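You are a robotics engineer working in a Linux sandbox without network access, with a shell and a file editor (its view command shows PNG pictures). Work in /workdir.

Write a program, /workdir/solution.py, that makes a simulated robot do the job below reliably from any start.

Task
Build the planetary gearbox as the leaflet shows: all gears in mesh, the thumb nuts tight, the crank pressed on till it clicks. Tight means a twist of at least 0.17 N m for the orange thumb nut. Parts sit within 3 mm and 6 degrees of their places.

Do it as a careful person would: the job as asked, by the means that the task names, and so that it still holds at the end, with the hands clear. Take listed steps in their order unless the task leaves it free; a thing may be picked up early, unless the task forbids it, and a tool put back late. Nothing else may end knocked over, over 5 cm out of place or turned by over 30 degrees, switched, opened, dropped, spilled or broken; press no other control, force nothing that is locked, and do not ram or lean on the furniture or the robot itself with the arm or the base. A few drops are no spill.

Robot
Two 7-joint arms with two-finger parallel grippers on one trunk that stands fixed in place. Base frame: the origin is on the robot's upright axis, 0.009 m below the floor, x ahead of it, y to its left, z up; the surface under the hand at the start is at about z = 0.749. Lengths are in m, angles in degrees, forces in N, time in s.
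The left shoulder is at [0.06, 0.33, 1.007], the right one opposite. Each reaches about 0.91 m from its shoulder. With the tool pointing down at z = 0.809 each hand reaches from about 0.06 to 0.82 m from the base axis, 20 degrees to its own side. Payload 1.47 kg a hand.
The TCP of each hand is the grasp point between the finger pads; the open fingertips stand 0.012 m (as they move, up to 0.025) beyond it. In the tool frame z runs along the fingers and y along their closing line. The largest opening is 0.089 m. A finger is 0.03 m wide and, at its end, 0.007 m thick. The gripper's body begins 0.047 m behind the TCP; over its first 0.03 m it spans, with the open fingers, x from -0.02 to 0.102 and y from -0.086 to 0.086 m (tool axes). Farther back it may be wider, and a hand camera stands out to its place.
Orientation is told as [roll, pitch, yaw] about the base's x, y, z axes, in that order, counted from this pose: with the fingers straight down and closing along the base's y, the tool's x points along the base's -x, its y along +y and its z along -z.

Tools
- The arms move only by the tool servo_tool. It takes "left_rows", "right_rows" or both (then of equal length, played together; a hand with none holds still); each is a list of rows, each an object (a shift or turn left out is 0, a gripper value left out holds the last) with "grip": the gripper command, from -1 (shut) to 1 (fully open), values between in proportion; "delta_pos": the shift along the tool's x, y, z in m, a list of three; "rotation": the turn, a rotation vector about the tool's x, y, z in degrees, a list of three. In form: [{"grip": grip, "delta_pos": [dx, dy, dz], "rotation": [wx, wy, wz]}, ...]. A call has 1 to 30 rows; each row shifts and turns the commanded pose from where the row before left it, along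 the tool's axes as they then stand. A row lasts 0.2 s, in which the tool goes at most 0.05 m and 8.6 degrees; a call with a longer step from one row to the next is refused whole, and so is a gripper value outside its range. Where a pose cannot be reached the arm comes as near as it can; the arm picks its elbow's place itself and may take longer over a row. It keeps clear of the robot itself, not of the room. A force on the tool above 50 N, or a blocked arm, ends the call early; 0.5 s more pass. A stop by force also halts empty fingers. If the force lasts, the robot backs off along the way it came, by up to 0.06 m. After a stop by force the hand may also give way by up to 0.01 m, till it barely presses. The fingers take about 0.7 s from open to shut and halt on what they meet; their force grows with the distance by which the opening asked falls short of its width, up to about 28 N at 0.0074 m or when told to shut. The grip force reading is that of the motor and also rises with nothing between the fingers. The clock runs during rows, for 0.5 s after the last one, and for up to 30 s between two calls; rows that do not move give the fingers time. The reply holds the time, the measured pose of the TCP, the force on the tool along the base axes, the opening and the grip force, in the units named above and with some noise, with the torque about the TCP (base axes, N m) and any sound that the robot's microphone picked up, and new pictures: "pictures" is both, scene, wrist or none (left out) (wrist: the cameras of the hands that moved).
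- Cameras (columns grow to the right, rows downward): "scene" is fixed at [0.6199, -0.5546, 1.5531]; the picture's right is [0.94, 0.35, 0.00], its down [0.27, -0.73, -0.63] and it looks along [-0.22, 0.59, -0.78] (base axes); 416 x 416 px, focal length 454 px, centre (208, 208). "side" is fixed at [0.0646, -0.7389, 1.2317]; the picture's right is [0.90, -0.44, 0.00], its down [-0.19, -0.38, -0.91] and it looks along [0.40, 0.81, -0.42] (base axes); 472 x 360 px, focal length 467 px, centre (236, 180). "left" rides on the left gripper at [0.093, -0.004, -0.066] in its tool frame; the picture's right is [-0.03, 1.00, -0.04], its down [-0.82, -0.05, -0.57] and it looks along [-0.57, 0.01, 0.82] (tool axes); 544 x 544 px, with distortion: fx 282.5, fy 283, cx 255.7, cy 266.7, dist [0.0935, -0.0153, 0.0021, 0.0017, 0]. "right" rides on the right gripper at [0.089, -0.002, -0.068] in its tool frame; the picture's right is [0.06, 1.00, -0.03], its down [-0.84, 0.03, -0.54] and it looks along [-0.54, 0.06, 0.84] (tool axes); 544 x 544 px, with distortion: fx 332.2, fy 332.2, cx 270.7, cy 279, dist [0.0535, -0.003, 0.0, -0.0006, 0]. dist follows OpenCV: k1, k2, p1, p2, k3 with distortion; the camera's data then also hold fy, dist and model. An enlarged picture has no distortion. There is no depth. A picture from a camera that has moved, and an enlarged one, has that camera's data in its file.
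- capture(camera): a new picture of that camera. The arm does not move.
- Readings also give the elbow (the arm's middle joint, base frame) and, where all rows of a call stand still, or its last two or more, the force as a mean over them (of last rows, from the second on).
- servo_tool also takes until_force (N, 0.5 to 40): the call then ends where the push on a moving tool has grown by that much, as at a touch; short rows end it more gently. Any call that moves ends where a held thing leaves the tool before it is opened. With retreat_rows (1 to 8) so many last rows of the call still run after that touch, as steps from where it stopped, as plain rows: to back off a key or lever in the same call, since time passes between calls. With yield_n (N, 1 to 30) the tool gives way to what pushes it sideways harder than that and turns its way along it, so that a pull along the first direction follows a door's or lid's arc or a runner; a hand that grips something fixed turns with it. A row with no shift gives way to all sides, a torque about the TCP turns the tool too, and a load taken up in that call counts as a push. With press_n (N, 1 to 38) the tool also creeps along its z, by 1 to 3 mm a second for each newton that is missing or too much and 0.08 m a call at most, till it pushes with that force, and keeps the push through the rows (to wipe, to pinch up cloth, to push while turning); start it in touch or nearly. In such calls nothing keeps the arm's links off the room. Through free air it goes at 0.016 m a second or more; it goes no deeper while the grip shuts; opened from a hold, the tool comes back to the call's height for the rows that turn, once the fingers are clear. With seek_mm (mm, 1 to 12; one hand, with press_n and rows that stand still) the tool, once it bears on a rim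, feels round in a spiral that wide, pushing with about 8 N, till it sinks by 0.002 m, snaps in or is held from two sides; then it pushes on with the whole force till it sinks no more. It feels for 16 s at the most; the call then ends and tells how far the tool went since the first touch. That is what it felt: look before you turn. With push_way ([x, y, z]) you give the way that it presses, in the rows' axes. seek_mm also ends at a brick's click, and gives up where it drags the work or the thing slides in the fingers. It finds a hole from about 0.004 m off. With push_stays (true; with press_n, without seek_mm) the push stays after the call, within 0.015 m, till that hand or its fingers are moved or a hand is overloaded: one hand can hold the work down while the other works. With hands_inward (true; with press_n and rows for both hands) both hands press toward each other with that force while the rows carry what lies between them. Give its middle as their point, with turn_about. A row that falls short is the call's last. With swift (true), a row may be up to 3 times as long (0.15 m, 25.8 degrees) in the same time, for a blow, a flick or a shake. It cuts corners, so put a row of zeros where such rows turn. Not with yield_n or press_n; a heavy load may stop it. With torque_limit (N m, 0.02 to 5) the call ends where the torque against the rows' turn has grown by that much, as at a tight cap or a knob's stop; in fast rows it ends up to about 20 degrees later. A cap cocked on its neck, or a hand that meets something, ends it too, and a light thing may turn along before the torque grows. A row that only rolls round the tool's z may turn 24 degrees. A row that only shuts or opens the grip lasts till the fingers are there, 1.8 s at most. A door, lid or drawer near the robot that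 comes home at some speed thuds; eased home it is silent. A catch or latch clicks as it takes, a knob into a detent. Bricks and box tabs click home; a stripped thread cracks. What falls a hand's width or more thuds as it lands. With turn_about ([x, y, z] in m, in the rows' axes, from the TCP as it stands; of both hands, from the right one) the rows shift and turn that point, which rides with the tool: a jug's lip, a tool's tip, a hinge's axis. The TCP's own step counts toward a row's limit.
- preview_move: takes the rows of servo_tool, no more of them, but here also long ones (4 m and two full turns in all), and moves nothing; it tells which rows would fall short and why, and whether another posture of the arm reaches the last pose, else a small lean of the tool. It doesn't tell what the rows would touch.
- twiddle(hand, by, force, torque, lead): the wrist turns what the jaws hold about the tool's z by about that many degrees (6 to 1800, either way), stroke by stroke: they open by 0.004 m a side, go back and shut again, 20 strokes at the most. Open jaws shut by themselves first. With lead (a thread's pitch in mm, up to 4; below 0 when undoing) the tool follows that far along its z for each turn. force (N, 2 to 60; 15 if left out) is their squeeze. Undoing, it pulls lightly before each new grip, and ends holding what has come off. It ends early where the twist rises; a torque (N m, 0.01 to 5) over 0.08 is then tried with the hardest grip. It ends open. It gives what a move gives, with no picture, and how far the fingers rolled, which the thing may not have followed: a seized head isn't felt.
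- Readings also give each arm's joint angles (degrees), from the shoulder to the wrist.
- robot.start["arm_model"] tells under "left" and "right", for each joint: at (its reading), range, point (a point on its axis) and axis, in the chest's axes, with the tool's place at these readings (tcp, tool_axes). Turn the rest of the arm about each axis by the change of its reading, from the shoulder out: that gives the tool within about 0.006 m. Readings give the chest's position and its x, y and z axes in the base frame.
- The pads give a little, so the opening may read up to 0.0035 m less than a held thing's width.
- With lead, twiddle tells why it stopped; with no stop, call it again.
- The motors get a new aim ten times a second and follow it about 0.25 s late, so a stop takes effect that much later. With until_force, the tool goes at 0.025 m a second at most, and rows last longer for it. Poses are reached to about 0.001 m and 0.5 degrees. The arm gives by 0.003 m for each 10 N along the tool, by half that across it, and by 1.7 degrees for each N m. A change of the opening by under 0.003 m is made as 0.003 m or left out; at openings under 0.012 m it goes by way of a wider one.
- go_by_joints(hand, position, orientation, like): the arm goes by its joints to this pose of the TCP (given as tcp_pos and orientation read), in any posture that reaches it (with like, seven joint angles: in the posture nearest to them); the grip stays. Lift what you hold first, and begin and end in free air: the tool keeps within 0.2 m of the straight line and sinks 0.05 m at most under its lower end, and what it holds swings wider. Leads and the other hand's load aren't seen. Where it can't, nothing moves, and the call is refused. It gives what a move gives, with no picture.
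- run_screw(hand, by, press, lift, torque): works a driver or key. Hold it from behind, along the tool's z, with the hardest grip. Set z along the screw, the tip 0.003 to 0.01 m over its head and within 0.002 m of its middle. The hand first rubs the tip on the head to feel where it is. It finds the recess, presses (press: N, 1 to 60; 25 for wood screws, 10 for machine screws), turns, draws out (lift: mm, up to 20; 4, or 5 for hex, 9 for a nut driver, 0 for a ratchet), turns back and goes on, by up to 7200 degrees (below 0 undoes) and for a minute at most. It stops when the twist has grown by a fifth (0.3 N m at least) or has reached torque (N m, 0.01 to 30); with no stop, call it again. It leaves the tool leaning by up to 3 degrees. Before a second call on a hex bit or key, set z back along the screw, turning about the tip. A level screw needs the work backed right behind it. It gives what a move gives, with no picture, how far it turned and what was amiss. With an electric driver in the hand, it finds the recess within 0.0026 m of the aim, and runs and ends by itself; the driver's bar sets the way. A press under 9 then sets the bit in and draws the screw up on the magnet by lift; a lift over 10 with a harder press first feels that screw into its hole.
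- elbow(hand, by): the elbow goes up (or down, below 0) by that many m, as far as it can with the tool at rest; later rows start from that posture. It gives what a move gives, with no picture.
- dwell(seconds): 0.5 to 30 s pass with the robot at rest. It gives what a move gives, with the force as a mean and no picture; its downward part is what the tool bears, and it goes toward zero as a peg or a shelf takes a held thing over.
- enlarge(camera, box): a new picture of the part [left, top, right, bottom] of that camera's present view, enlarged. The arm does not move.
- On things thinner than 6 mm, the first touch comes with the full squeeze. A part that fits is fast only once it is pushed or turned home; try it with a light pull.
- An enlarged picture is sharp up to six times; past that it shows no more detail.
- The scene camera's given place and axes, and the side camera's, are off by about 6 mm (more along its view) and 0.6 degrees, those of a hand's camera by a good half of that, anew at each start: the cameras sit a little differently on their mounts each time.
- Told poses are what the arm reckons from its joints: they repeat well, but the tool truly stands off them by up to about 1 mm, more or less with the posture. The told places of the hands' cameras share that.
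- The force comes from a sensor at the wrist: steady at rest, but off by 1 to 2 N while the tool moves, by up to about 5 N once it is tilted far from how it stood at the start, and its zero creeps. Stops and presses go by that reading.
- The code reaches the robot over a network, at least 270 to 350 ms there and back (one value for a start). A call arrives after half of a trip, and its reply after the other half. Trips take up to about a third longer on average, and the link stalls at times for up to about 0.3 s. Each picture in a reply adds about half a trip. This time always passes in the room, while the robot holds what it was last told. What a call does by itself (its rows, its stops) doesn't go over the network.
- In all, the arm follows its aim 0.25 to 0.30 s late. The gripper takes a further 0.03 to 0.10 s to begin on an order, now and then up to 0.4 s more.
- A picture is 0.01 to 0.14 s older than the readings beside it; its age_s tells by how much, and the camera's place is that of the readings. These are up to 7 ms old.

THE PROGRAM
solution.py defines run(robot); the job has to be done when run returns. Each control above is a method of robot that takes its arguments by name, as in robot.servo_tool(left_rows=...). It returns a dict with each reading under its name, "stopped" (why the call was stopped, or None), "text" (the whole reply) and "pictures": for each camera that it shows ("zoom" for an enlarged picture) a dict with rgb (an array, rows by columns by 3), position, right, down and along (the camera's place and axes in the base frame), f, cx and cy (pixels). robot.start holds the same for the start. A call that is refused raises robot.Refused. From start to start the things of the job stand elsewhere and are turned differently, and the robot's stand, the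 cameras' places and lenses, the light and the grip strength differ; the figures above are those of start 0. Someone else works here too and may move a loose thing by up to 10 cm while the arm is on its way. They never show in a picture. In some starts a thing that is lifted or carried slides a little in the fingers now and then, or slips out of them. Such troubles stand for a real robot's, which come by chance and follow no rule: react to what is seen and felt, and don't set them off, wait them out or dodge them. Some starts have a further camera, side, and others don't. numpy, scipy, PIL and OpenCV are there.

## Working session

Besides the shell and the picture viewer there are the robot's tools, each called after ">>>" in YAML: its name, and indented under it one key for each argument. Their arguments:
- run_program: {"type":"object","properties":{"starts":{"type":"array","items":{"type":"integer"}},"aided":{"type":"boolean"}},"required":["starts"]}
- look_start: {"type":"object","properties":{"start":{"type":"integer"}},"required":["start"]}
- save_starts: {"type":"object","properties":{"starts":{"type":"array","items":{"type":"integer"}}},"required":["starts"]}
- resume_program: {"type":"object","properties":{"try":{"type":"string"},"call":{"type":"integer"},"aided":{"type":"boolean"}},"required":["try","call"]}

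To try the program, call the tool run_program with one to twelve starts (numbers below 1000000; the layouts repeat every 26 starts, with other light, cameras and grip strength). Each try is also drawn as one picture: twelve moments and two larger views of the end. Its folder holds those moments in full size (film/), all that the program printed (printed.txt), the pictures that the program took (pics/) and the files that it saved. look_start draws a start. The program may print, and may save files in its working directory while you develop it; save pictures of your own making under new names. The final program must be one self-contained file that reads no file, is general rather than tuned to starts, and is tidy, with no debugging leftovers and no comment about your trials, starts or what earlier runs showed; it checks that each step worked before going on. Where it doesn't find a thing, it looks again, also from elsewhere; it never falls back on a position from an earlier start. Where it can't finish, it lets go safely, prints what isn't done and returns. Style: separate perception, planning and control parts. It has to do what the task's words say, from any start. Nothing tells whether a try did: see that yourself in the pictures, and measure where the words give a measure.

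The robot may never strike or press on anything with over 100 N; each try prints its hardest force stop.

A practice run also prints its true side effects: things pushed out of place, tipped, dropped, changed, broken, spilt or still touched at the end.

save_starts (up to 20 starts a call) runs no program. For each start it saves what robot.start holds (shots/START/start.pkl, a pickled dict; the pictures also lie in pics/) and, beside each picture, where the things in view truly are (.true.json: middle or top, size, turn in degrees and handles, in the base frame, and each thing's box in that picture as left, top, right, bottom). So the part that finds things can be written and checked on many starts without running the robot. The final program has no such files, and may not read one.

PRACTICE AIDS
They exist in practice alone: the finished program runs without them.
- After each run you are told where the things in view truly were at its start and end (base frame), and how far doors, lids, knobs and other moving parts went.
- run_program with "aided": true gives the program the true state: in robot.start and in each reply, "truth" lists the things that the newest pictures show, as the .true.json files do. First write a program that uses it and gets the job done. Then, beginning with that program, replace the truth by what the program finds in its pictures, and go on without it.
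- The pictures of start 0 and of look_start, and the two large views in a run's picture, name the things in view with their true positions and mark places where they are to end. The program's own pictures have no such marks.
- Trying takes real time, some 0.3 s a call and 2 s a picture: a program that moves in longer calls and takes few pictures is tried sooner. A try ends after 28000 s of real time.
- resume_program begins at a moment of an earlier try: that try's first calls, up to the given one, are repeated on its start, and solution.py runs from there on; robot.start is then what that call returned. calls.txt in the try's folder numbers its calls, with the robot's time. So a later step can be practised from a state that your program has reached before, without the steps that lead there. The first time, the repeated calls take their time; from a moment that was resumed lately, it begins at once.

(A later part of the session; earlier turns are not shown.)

```bash
cd /workdir && wc -l src/*.py && cat src/10_geometry.py src/20_models.py src/30_fit.py
```

```text
  116 src/10_geometry.py
  237 src/20_models.py
  239 src/30_fit.py
  221 src/40_survey.py
   73 src/50_reach.py
  241 src/60_plan.py
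   98 src/65_leaflet.py
  230 src/70_control.py
  213 src/75_scout.py
  242 src/80_job.py
 1910 total
"""Builds the planetary gearbox of the leaflet with a two-armed robot.

The file has five parts: geometry and the models of the parts, perception (pictures to poses), planning
(poses to grasps and paths), control (the arms) and the job itself (the leaflet's steps, each one checked).
Lengths are in metres and angles in degrees; only the models are written down in millimetres.
A pose is a 4 x 4 matrix, in the base frame unless its name says otherwise.
"""
import itertools
from collections import namedtuple
from functools import cached_property, lru_cache

import cv2
import numpy as np
from scipy.optimize import least_squares
from scipy.spatial import ConvexHull, cKDTree
from scipy.spatial.transform import Rotation

# ----------------------------------------------------------------------------------------------------------------
# Geometry
# ----------------------------------------------------------------------------------------------------------------

MM = 0.001
UP = np.array([0.0, 0.0, 1.0])
FINGERS_DOWN = np.diag([-1.0, 1.0, -1.0, 1.0])


def wrap(angle, period=360.0):
    return (angle + period / 2) % period - period / 2


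def length(vectors):
    return np.linalg.norm(vectors, axis=-1)


def unit(vectors):
    return vectors / np.maximum(length(vectors), 1e-12)[..., None]


def heading(vector):
    return np.degrees(np.arctan2(vector[..., 1], vector[..., 0]))


def toward(angle):
    """The level unit vector with this heading."""
    return np.array([np.cos(np.radians(angle)), np.sin(np.radians(angle)), 0.0])


def shift(vector):
    pose = np.eye(4)
    pose[:3, 3] = vector
    return pose


def turn(x=0.0, y=0.0, z=0.0):
    """The pose of a rotation vector."""
    pose = np.eye(4)
    pose[:3, :3] = cv2.Rodrigues(np.radians(np.array([x, y, z], float)))[0]
    return pose


def turn_of(pose):
    return Rotation.from_matrix(pose[:3, :3]).as_rotvec(degrees=True)


def inverse(pose):
    return np.linalg.inv(pose)


def apply(pose, points):
    return np.asarray(points) @ pose[:3, :3].T + pose[:3, 3]


def place_of(pose):
    return pose[..., :3, 3]


def placed(pose, point):
    """The pose with the same axes at another point."""
    return shift(point - place_of(pose)) @ pose


def raised(pose, height):
    return shift(height * UP) @ pose


def yaw_of(pose):
    return heading(pose[:3, 0])


def tilt_of(pose):
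    return np.degrees(np.arccos(np.clip(pose[..., 2, 2], -1, 1)))


def level(point, yaw=0.0):
    return shift(point) @ turn(z=yaw)


def swing(start, end):
    """The smallest rotation vector that takes one direction into another."""
    axis = np.cross(start, end)
    return unit(axis) * np.degrees(np.arctan2(length(axis), np.dot(start, end)))


def thinned(points, cell):
    return points[np.sort(np.unique(np.floor(points / cell), axis=0, return_index=True)[1])]


def box_corners(boxes):
    return np.array([corner for box in boxes for corner in itertools.product(*box.T)])


def distance_to_segment(points, start, end):
    share = np.clip((points - start) @ (end - start) / ((end - start) @ (end - start)), 0, 1)
    return length(points - start - share[:, None] * (end - start))


# ----------------------------------------------------------------------------------------------------------------
# Models: each thing is a set of convex solids and of circles on their faces; its origin is under its axis
# ----------------------------------------------------------------------------------------------------------------

PLAIN, RED, TEAL, YELLOW, WHITE = 'plain', 'red', 'teal', 'yellow', 'white'
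THIRDS = (0, 120, 240)
STUD_CIRCLE, PLANET_CIRCLE = 71, 36
PIN_TOP, STUD_TOP = 40, 75

# outward is 1 where the tint lies inside the circle, -1 where it lies around it; facing is 1 on a top face.
Circle = namedtuple('Circle', 'radius z tint outward facing at', defaults=(PLAIN, 1, 1, (0, 0)))


class Solid:
    def __init__(self, tint, corners_mm):
        self.tint = tint
        self.corners = np.array(corners_mm, float) * MM
        self.faces = np.unique(ConvexHull(self.corners).equations.round(7), axis=0)
        self.middle = self.corners.mean(axis=0)
        self.radius = length(self.corners - self.middle).max()


class Shape:
    """period is the turn about z after which the shape looks the same, 0 for a round one."""

    def __init__(self, name, tint, period, solids, circles=()):
        self.name, self.tint, self.period, self.solids, self.circles = name, tint, period, solids, circles
        self.corners = np.vstack([solid.corners for solid in solids])
        self.height = self.corners[:, 2].max()
        self.middle = (self.corners.min(axis=0) + self.corners.max(axis=0)) / 2 * (UP if period < 360 else 1)
        self.radius = length(self.corners - self.middle).max()
        self.footprint = length((self.corners - self.middle)[:, :2]).max()
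        self.middles = np.array([solid.middle for solid in solids])
        self.radii = np.array([solid.radius for solid in solids])

    @cached_property
    def cloud(self):
        """Points a few millimetres apart all over the shape."""
        points = [self.corners]
        for solid in self.solids:
            spans = zip(solid.corners.min(axis=0), solid.corners.max(axis=0))
            grid = np.array(list(itertools.product(*(np.linspace(*span, int(np.ptp(span) / (4 * MM)) + 3)
                                                     for span in spans))))
            walls = [np.c_[solid.corners[:, :2], np.full(len(solid.corners), z)] for z in np.unique(grid[:, 2])]
            grid = np.vstack([grid, *walls])
            depth = -(grid @ solid.faces[:, :3].T + solid.faces[:, 3]).max(axis=1)
            points.append(grid[(depth > -0.1 * MM) & (depth < 1 * MM)])
        return thinned(np.vstack(points), 2 * MM)


def polar(radius, angle):
    return radius * toward(angle)[:2]


def turned(tint, profile, at=(0, 0), facets=36):
    """A solid of revolution from (radius, z) pairs."""
    fuller = 1 + (np.pi / facets) ** 2 / 3
    return Solid(tint, [(*(at + polar(radius * fuller, angle)), z)
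                        for radius, z in profile for angle in np.arange(facets) * 360 / facets])


def spoke(tint, angle, corners):
    """A solid from (radius, half width, z) corners, mirrored about the ray at this angle."""
    return Solid(tint, [(*(polar(radius, angle) + polar(side * half, angle + 90)), z)
                        for radius, half, z in corners for side in (-1, 1)])


def bar(tint, angle, start, end, half, height):
    return spoke(tint, angle, [(radius, half, z) for radius in (start, end) for z in (0, height)])


def gear_body(tint, foot):
    flank = [(14.6, 1.75), (16.3, 2.1), (18, 1.8), (19.5, 1.1), (20.6, 0.4)]
    corners = [(radius, half, z) for radius, half in flank for z in (foot + 2, foot + 14)]
    corners += [(radius, half, z) for radius, half in ((14.6, 0.6), (20.6, 0.15)) for z in (foot, foot + 16)]
    return ([turned(tint, [(14.6, foot), (15, foot + 0.4), (15, foot + 15.6), (14.6, foot + 16)])]
            + [spoke(tint, angle, corners) for angle in range(0, 360, 30)])


def base_shape():
    studs = [polar(STUD_CIRCLE, angle) for angle in THIRDS]
    solids = [turned(PLAIN, [(84, 0), (84, 13.4), (83.4, 14)], facets=120),
              turned(PLAIN, [(3.8, 14), (3.8, PIN_TOP - 2), (2.6, PIN_TOP)], facets=24)]
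    solids += [turned(PLAIN, [(3, 14), (3, STUD_TOP - 1.7), (2, STUD_TOP)], at, 24) for at in studs]
    return Shape('gearbox base', PLAIN, 120, solids,
                 [Circle(2.6, PIN_TOP)] + [Circle(2, STUD_TOP, at=at) for at in studs])


def bearing_shape():
    circles = [Circle(radius, z, RED, outward, facing)
               for z, facing in ((6.7, 1), (0.3, -1)) for radius, outward in ((9.4, 1), (5.95, -1))]
    return Shape('bearing', RED, 0, [turned(PLAIN, [(10.6, 0), (11, 0.4), (11, 6.6), (10.6, 7)])], circles)


def carrier_shape():
    pins = [polar(PLANET_CIRCLE, angle) for angle in THIRDS]
    solids = [turned(WHITE, [(18, 0), (18, 9.4)])] + [bar(WHITE, angle, 0, 36, 10, 9.4) for angle in THIRDS]
    solids += [turned(WHITE, [(10, 0), (10, 9.4)], at) for at in pins]
    solids += [turned(WHITE, [(3.8, 9.4), (3.8, 16.9), (2.6, 18.9)], at, 24) for at in pins]
    return Shape('planet carrier', WHITE, 120, solids, [Circle(5.4, 9.4, WHITE, -1), Circle(12, 0, WHITE, -1, -1)])


def ring_shape():
    lugs = [polar(STUD_CIRCLE, angle) for angle in THIRDS]
    wall = [(radius, half, z) for radius, half in ((57.3, 5.1), (62.92, 5.52)) for z in (0, 24)]
    tooth = [(radius, half, z) for radius, half in ((57.4, 2.9), (51.8, 0.5)) for z in (2.8, 21.5)]
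    tooth += [(radius, half, z) for radius, half in ((57.4, 1), (51.8, 0.4)) for z in (0, 24)]
    solids = [spoke(TEAL, angle, corners) for angle in range(5, 360, 10) for corners in (wall, tooth)]
    solids += [bar(TEAL, angle, 60, STUD_CIRCLE, 9, 24) for angle in THIRDS]
    solids += [turned(TEAL, [(9, 0), (9, 24)], at) for at in lugs]
    return Shape('ring gear', TEAL, 120, solids, [Circle(3.4, 24, TEAL, -1, at=at) for at in lugs])


def planet_shape():
    return Shape('planet gear', YELLOW, 30, gear_body(YELLOW, 0) + [turned(YELLOW, [(9, 16), (9, 24.6), (8.6, 25)])],
                 [Circle(5.1, 25), Circle(11.4, 0, facing=-1)])


def sun_shape():
    solids = [turned(RED, [(8, 0), (8, 27.4), (7.6, 27.8)]),
              turned(PLAIN, [(3.8, 27.8), (3.8, 54.2), (2.6, 56.2)], facets=24)]
    return Shape('sun gear', RED, 30, gear_body(RED, 1.8) + solids, [Circle(2.6, 56.2)])


def spacer_shape():
    circles = [Circle(radius, z, PLAIN, 1, facing) for radius, z, facing in
               ((7.25, 18, 1), (4.4, 18, 1), (3.3, 17.1, 1), (7.25, 0, -1), (4.4, 0, -1), (3.3, 0.9, -1))]
    return Shape('spacer', WHITE, 0, [turned(PLAIN, [(7.1, 0), (7.5, 0.4), (7.5, 17.6), (7.1, 18)])], circles)


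def bridge_shape():
    ends = [polar(STUD_CIRCLE, angle) for angle in THIRDS]
    solids = [turned(TEAL, [(18, 0), (18, 9.2)])] + [bar(TEAL, angle, 0, STUD_CIRCLE, 9, 9.2) for angle in THIRDS]
    solids += [turned(TEAL, [(9, 0), (9, 9.2)], at) for at in ends]
    return Shape('bridge', TEAL, 120, solids, [Circle(11.2, 9.2)] + [Circle(3.4, 9.2, at=at) for at in ends])


def nut_shape():
    lobe = [(radius - inset, half, z) for radius, half in ((11.3, 3), (12.2, 1.3), (12.5, 0.4))
            for inset, z in ((1, 3), (0, 4), (0, 12), (1, 13))]
    solids = [turned(RED, [(7, 0), (7, 3)]), turned(RED, [(10.7, 3), (11.7, 4), (11.7, 12), (10.7, 13)])]
    return Shape('thumb nut', RED, 30, solids + [spoke(RED, angle, lobe) for angle in range(0, 360, 30)],
                 [Circle(5.45, 13, RED, -1)])


def crank_shape():
    solids = [turned(RED, [(9.6, 0), (10, 0.4), (10, 13.1), (9.2, 14.1)]), bar(RED, 0, 0, 38, 6, 9.1),
              turned(RED, [(7.5, 0), (7.5, 9.1), (6.05, 10.6)], (38, 0)),
              turned(RED, [(6.05, 10.6), (7.3, 27), (6.6, 28.7), (4.5, 30)], (38, 0))]
    return Shape('crank', RED, 360, solids, [Circle(5.1, 0, facing=-1)])


def tip_shape(name, radius, point):
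    """The end of a pin."""
    return Shape(name, PLAIN, 0, [turned(PLAIN, [(radius, 0), (radius, 12.1), (point, 14)], facets=24)],
                 [Circle(point, 14)])


PIN, STUD = tip_shape('pin', 3.8, 2.6), tip_shape('stud', 3, 2)
BASE, BEARING, CARRIER, RING, PLANET = base_shape(), bearing_shape(), carrier_shape(), ring_shape(), planet_shape()
SUN, SPACER, BRIDGE, NUT, CRANK = sun_shape(), spacer_shape(), bridge_shape(), nut_shape(), crank_shape()
KIT = {BASE: 1, BEARING: 5, CARRIER: 1, RING: 1, PLANET: 3, SUN: 1, SPACER: 3, BRIDGE: 1, NUT: 3, CRANK: 1}

# The turns about its own x by which a part can come to rest.
RESTS = {PLANET: (90, 142, 180), SUN: (90, 114), SPACER: (90,), NUT: (90, 180), CRANK: (90, -90),
         CARRIER: (180,), BEARING: (90,)}

# Where the jaws can shut on a thing: the middle between them, the headings of their closing line, the width, and
# the span of heights that the pads may touch. fits tells that the part can be built in while held so.
Hold = namedtuple('Hold', 'at headings width low high fits', defaults=(True,))
ANY_HEADING, BETWEEN_TEETH = range(0, 360, 15), range(15, 360, 30)
HOLDS = {
    BASE: [Hold((0, 0), ANY_HEADING, 7.6, 20, 38)],
    BEARING: [Hold((0, 0), ANY_HEADING, 22, 1.6, 7)],
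    CARRIER: [Hold(polar(33, angle), (angle - 90, angle + 90), 20, 2, 9.4) for angle in THIRDS],
    RING: [Hold(polar(56.5, lug + angle), (lug + angle, lug + angle + 180), 13, low, 24)
           for lug in THIRDS for angle in (30, 40, 60, 80, 90) for low in (12.5, 19)],
    PLANET: [Hold((0, 0), ANY_HEADING, 18, 17.6, 25), Hold((0, 0), BETWEEN_TEETH, 40, 2, 14, False)],
    SUN: [Hold((0, 0), ANY_HEADING, 16, 19.8, 27.8), Hold((0, 0), BETWEEN_TEETH, 40, 2, 16, False)],
    SPACER: [Hold((0, 0), ANY_HEADING, 15, 4, 18)],
    BRIDGE: [Hold(polar(34, angle), (angle - 90, angle + 90), 18, 1.8, 9.2) for angle in THIRDS],
    NUT: [Hold((0, 0), BETWEEN_TEETH, 24.3, 4, 12)],
    CRANK: [Hold((0, 0), (90, 270), 20, 3, 14), Hold((17.75, 0), (0, 180), 55.5, 1.6, 14, False)],
}

FULL_GAP, LETTING_GO = 0.089, 0.007


def fingertip(gap):
    """How far the fingertips stand beyond the TCP at this opening; they swing on 55 mm links."""
    return np.sqrt(0.055 ** 2 - (gap / 2 - 0.009) ** 2) - 0.0298


@lru_cache(maxsize=None)
def hand_boxes(gap):
    """The hand as boxes in the tool frame, each as its lowest and highest corner."""
    pad, tip = gap / 2 / MM, fingertip(gap) / MM
    finger = [((-15, pad, tip - 48), (15, pad + 7, tip)),
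              ((-12, pad + 7, tip - 48), (12, pad + 14, tip - 12.5)),
              ((-13, pad + 2, tip - 56), (13, pad + 27, tip - 39)),
              ((-13, pad + 2, -70), (13, 63 + 0.55 * pad, tip - 56))]
    mirrored = [((x0, -y1, z0), (x1, -y0, z1)) for (x0, y0, z0), (x1, y1, z1) in finger]
    body = [((-22, -52, -78), (33, 52, -36)), ((-57, -52, -125), (40, 52, -78)),
            ((-42, -55, -200), (42, 55, -125)), ((33, -8, -125), (90, 8, -85)), ((72, -17, -102), (116, 17, -58))]
    return np.array(finger + mirrored + body) * MM


@lru_cache(maxsize=None)
def hand_shape(gap_mm):
    return Shape('hand', PLAIN, 360, [Solid(PLAIN, box_corners([box]) / MM) for box in hand_boxes(gap_mm * MM)[:9]])


class Part:
    """A thing as last seen. Once it is built in, host is the thing that it rides on."""

    def __init__(self, shape, pose):
        self.shape, self.pose, self.host = shape, pose, None

    @property
    def middle(self):
        return apply(self.pose, self.shape.middle)

    @property
    def cloud(self):
        return apply(self.pose, self.shape.cloud)

    @property
    def upright(self):
        return tilt_of(self.pose) < 25


def lying(shape, tilt):
    """The pose of a shape that rests on the plane z = 0 with this tilt, its middle over the origin."""
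    pose = turn(x=tilt) @ turn(z=15 if tilt and shape.period == 30 else 0) @ shift(-shape.middle)
    return raised(pose, -apply(pose, shape.corners)[:, 2].min())


# ----------------------------------------------------------------------------------------------------------------
# Perception: fitting a model's outline to the edges in a picture
# ----------------------------------------------------------------------------------------------------------------

Outline = namedtuple('Outline', 'points normals tints')
Fit = namedtuple('Fit', 'pose score')


class View:
    """A picture without distortion. camera is its pose; hand is the gripper as it stands in the picture."""

    def __init__(self, rgb, camera, focal, centre, hand):
        self.camera, self.focal, self.centre, self.hand = camera, focal, np.asarray(centre) - 0.5, hand
        self.rgb = cv2.GaussianBlur(np.asarray(rgb, np.float32), (0, 0), 0.8)
        self.size = np.array(self.rgb.shape[1::-1])

    @property
    def eye(self):
        return place_of(self.camera)

    def local(self, points):
        return (points - self.eye) @ self.camera[:3, :3]

    def project(self, points):
        local = self.local(points)
        return self.centre + self.focal * local[..., :2] / np.maximum(local[..., 2:], 1e-6)

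    def rays(self, pixels):
        return unit(np.c_[(pixels - self.centre) / self.focal, np.ones(len(pixels))] @ self.camera[:3, :3].T)

    def pixel_size(self, points):
        return np.maximum(self.local(points)[..., 2], 0.02) / self.focal

    def frames(self, points, margin=3):
        pixels = self.project(points)
        return np.all((pixels > margin) & (pixels < self.size - 1 - margin), axis=-1)


def tint_strength(rgb, tint):
    red, green, blue = rgb[..., 0], rgb[..., 1], rgb[..., 2]
    if tint == RED:
        return (red - green - 0.6 * np.abs(green - blue)) / (red + green + 20) * 1.5
    if tint == TEAL:
        return (np.minimum(green, 1.3 * blue) - red) / (red + green + 20)
    if tint == YELLOW:
        return (np.minimum(green, red) - blue - np.maximum(0.7 * red - green, 0)) / (green + blue + 20)
    return np.log((rgb.min(axis=-1) if tint == WHITE else rgb.mean(axis=-1)) + 15)


def hidden(eye, points, things, tints=None, slack=1.2 * MM):
    """Which points lie behind one of the things, or, given their tints, before a solid of the same colour."""
    result = np.zeros(len(points), bool)
    distances = length(points - eye)
    for thing in things:
        origin = apply(inverse(thing.pose), eye)
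        rays = unit(points - eye) @ thing.pose[:3, :3]
        offsets = thing.shape.middles - origin
        near = (offsets ** 2).sum(axis=1) - (rays @ offsets.T) ** 2 < thing.shape.radii ** 2
        for index in np.flatnonzero(near.any(axis=0)):
            solid, which = thing.shape.solids[index], np.flatnonzero(near[:, index] & ~result)
            slope = rays[which] @ solid.faces[:, :3].T + 1e-12
            reach = -(solid.faces[:, :3] @ origin + solid.faces[:, 3]) / slope
            enter = np.where(slope < 0, reach, 0).max(axis=1)
            matters = enter < distances[which] - slack
            if tints is not None and solid.tint != PLAIN:
                matters |= tints[which] == solid.tint
            result[which] = matters & (enter < np.where(slope > 0, reach, np.inf).min(axis=1))
    return result


def silhouette(view, shape, pose, spacing):
    starts, ends, tints = [], [], []
    for solid in shape.solids:
        corners = apply(pose, solid.corners)
        order = cv2.convexHull(view.project(corners).astype(np.float32), returnPoints=False)[:, 0]
        starts.append(corners[order])
        ends.append(corners[np.r_[order[1:], order[0]]])
        tints += [solid.tint] * len(order)
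    starts, ends = np.vstack(starts), np.vstack(ends)
    walked = np.r_[0, np.cumsum(length(ends - starts))]
    stations = np.arange(spacing / 2, walked[-1], spacing)
    edge = np.searchsorted(walked, stations) - 1
    share = (stations - walked[edge]) / np.diff(walked)[edge]
    along = unit(view.project(ends[edge]) - view.project(starts[edge]))
    return Outline(starts[edge] + (ends - starts)[edge] * share[:, None], along[:, ::-1] * [1, -1],
                   np.array(tints)[edge])


def circle_outline(view, circle, pose, spacing):
    angles = np.linspace(0, 2 * np.pi, max(12, int(2 * np.pi * circle.radius * MM / spacing)), endpoint=False)
    radial = np.c_[np.cos(angles), np.sin(angles), 0 * angles]
    points = apply(pose, (radial * circle.radius + [*circle.at, circle.z]) * MM)
    pixels = view.project(points)
    along = unit(np.roll(pixels, -1, axis=0) - np.roll(pixels, 1, axis=0))
    seen = unit(view.eye - points) @ pose[:3, 2] * circle.facing > 0.2
    normals = along[:, ::-1] * [-1, 1] * circle.outward * circle.facing
    return Outline(points[seen], normals[seen], np.full(seen.sum(), circle.tint))


def outline(view, shape, pose, others=(), coarseness=1.0):
    """The points of a shape's outline that the view should show, with their outward normals in the picture."""
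    eye, pixel = view.eye, view.pixel_size(apply(pose, shape.middle))
    spacing = coarseness * max(1.5 * pixel, 0.3 * MM + shape.radius / 70)
    things = [view.hand, Part(shape, pose), *others]
    rim = silhouette(view, shape, pose, spacing)
    beside = rim.points + max(1.5 * pixel, 0.3 * MM) * rim.normals @ view.camera[:3, :2].T
    pieces = [rim] + [circle_outline(view, circle, pose, spacing) for circle in shape.circles]
    points, normals, tints = (np.concatenate(column) for column in zip(*pieces))
    covered = np.r_[hidden(eye, beside, things, rim.tints), hidden(eye, points[len(beside):], things, slack=2 * MM)]
    keep = view.frames(points) & ~covered
    return Outline(points[keep], normals[keep], tints[keep])


def search(view, shape, guesses, radius, others=()):
    """The guessed poses, each slid level by up to radius to where it suits the picture best; the best first."""
    pixel = view.pixel_size(apply(guesses[0], shape.middle))
    shrink = max(1.0, (0.25 * MM + max(shape.radius / 120, radius / 60)) / pixel)
    small = cv2.resize(view.rgb, None, fx=1 / shrink, fy=1 / shrink, interpolation=cv2.INTER_AREA)
    span = int(np.ceil(radius / pixel / shrink))
    windows, fits = {}, []
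    for tint in {piece.tint for piece in (*shape.solids, *shape.circles)}:
        strength = cv2.GaussianBlur(tint_strength(small, tint), (0, 0), 0.8)
        fall = -np.dstack(np.gradient(strength)[::-1])
        fall /= length(fall)[..., None] + 0.03
        fall = np.pad(fall, ((span + 1, span + 1), (span + 1, span + 1), (0, 0)))
        windows[tint] = np.lib.stride_tricks.sliding_window_view(fall, (2 * span + 1,) * 2, axis=(0, 1))
    for pose in guesses:
        edges = outline(view, shape, pose, others, coarseness=2)
        cells = np.round((view.project(edges.points) + 0.5) / shrink + 0.5).astype(int)
        total = np.zeros((2 * span + 1,) * 2)
        for tint, window in windows.items():
            mine = edges.tints == tint
            match = np.einsum('nkij,nk->nij', window[cells[mine, 1], cells[mine, 0]],
                              edges.normals[mine].astype(np.float32))
            total += (np.abs(match) if tint == PLAIN else np.maximum(match, -0.5 * match * (tint == WHITE))).sum(0)
        row, column = np.unravel_index(total.argmax(), total.shape)
        middle = apply(pose, shape.middle)
        ray = view.rays(view.project(middle[None]) + shrink * np.array([column - span, row - span]))[0]
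        moved = view.eye + ray * (middle[2] - view.camera[2, 3]) / min(ray[2], -0.05)
        fits.append(Fit(shift(moved - middle) @ pose if total.any() else pose, total.max() / (len(cells) + 10)))
    return sorted(fits, key=lambda fit: -fit.score)


def edge_profiles(view, edges, span):
    """How strong an edge of the right colour lies at each pixel step along each outline point's normal."""
    steps = np.arange(-span - 3, span + 4)
    lines = view.project(edges.points)[:, None] + edges.normals[:, None] * steps[:, None]
    across = edges.normals[:, None, ::-1] * [1, -1]
    colours = sum(cv2.remap(view.rgb, (lines + side * across).astype(np.float32), None, cv2.INTER_LINEAR,
                            borderMode=cv2.BORDER_REPLICATE) for side in (-1, 0, 1)) / 3
    inner, outer = colours[:, 2:-4], colours[:, 4:-2]
    profiles = length(inner - outer) / (colours.mean(axis=(1, 2))[:, None] + 25)
    for tint in set(edges.tints) - {PLAIN}:
        mine = edges.tints == tint
        strength = tint_strength(colours[mine], tint)
        fall = strength[:, 1:-5] - strength[:, 5:-1]
        profiles[mine] *= np.clip(fall / 0.12, 0.4 if tint == WHITE else 0.0, 1.0)
    return profiles


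def nearest_edges(profiles, expected, width):
    """For each profile the place and strength of its best peak near the expected step."""
    before, here, after = profiles[:, :-2], profiles[:, 1:-1], profiles[:, 2:]
    steps = np.arange(here.shape[1]) - here.shape[1] // 2
    places = steps + np.clip((after - before) / (2 * (2 * here - before - after) + 1e-9), -0.5, 0.5)
    peaks = np.where((here >= before) & (here > after), here, 0)
    best = (peaks / (peaks + 0.3) * np.exp(-0.5 * ((places - expected[:, None]) / width) ** 2)).argmax(axis=1)
    rows = np.arange(len(best))
    return places[rows, best], peaks[rows, best]


def refine(views, shape, pose, spread, prior=None, axes=None, others=(), radius=1.5 * MM):
    """Pulls a pose onto the edges in the views. spread is how far it may differ from the prior: three shifts and
    three turns, along and about axes. The score is the share of the outline that then lies on an edge."""
    prior = pose if prior is None else prior
    axes = np.eye(3) if axes is None else axes
    spread = np.r_[spread[:3], np.radians(spread[3:])] + 1e-7
    score = 0.0
    for radii in ((radius, radius, radius / 2), (radius / 2, 0.4 * MM, 0.25 * MM, 0.25 * MM)):
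        sights = []
        for view in views:
            edges = outline(view, shape, pose, others)
            if len(edges.points) >= 12:
                pixel = view.pixel_size(apply(pose, shape.middle))
                profiles = edge_profiles(view, edges, int(2 * radii[0] / pixel) + 4)
                sights.append((view, apply(inverse(pose), edges.points), edges, pixel, profiles))
        if not sights:
            return Fit(pose, 0.0)
        for width in radii:
            middle = apply(pose, shape.middle)
            drift = np.r_[(middle - apply(prior, shape.middle)) @ axes,
                          np.radians(turn_of(pose @ inverse(prior))) @ axes]
            rows, wanted, matched = [np.diag(1 / spread)], [-drift / spread], []
            for view, model, edges, pixel, profiles in sights:
                points = apply(pose, model)
                now = ((view.project(points) - view.project(edges.points)) * edges.normals).sum(axis=1)
                tolerance = max(width / pixel, 1.0)
                found, strength = nearest_edges(profiles, now, tolerance)
                miss = found - now
                local = view.local(points)
                pull = np.c_[edges.normals, -(edges.normals * local[:, :2]).sum(axis=1) / local[:, 2]]
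                pull = pull * (view.focal / local[:, 2:]) @ view.camera[:3, :3].T
                trust = strength ** 2 / (strength ** 2 + 0.08 ** 2) / (1 + (2 * miss / tolerance) ** 2) ** 2
                weight = np.sqrt(trust * min(1.0, 60 / len(miss))) / max(0.4, 0.1 * MM / pixel)
                rows.append(np.c_[pull @ axes, np.cross(points - middle, pull) @ axes] * weight[:, None])
                wanted.append(miss * weight)
                matched.append((strength > 0.05) & (np.abs(miss) < max(0.9, 0.3 * MM / pixel)))
            step = np.linalg.lstsq(np.vstack(rows), np.concatenate(wanted), rcond=None)[0]
            pose = shift(middle + axes @ step[:3]) @ turn(*np.degrees(axes @ step[3:])) @ shift(-middle) @ pose
            score = np.concatenate(matched).mean()
    return Fit(pose, score)


def resting(height_spread, tilt_spread=0.0):
    """The spread of a thing that rests on something level."""
    return np.array([0.05, 0.05, height_spread, tilt_spread, tilt_spread, 30])


def all_turns(shape, pose):
    """The pose turned about the upright through its middle, in steps fine enough for a search."""
    period = shape.period if abs(pose[2, 2]) > 0.99 else 360
    middle = apply(pose, shape.middle)
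    return [shift(middle) @ turn(z=angle) @ shift(-middle) @ pose
            for angle in np.arange(0, max(period, 1), 4 if shape.radius > 0.06 else 7.5)]


def nearest_alike(shape, pose, earlier):
    """Of the poses in which the shape looks the same, the one nearest to an earlier pose."""
    turned_by = yaw_of(inverse(earlier) @ pose)
    return pose @ turn(z=(wrap(turned_by, shape.period) if shape.period else 0) - turned_by)


def locate(view, shape, guesses, radius, spread, others=()):
    """The best fit of a shape within radius of any of the guessed poses."""
    rough = search(view, shape, guesses, radius, others)
    return max((refine([view], shape, fit.pose, spread, others=others) for fit in rough[:2]),
               key=lambda fit: fit.score)
```

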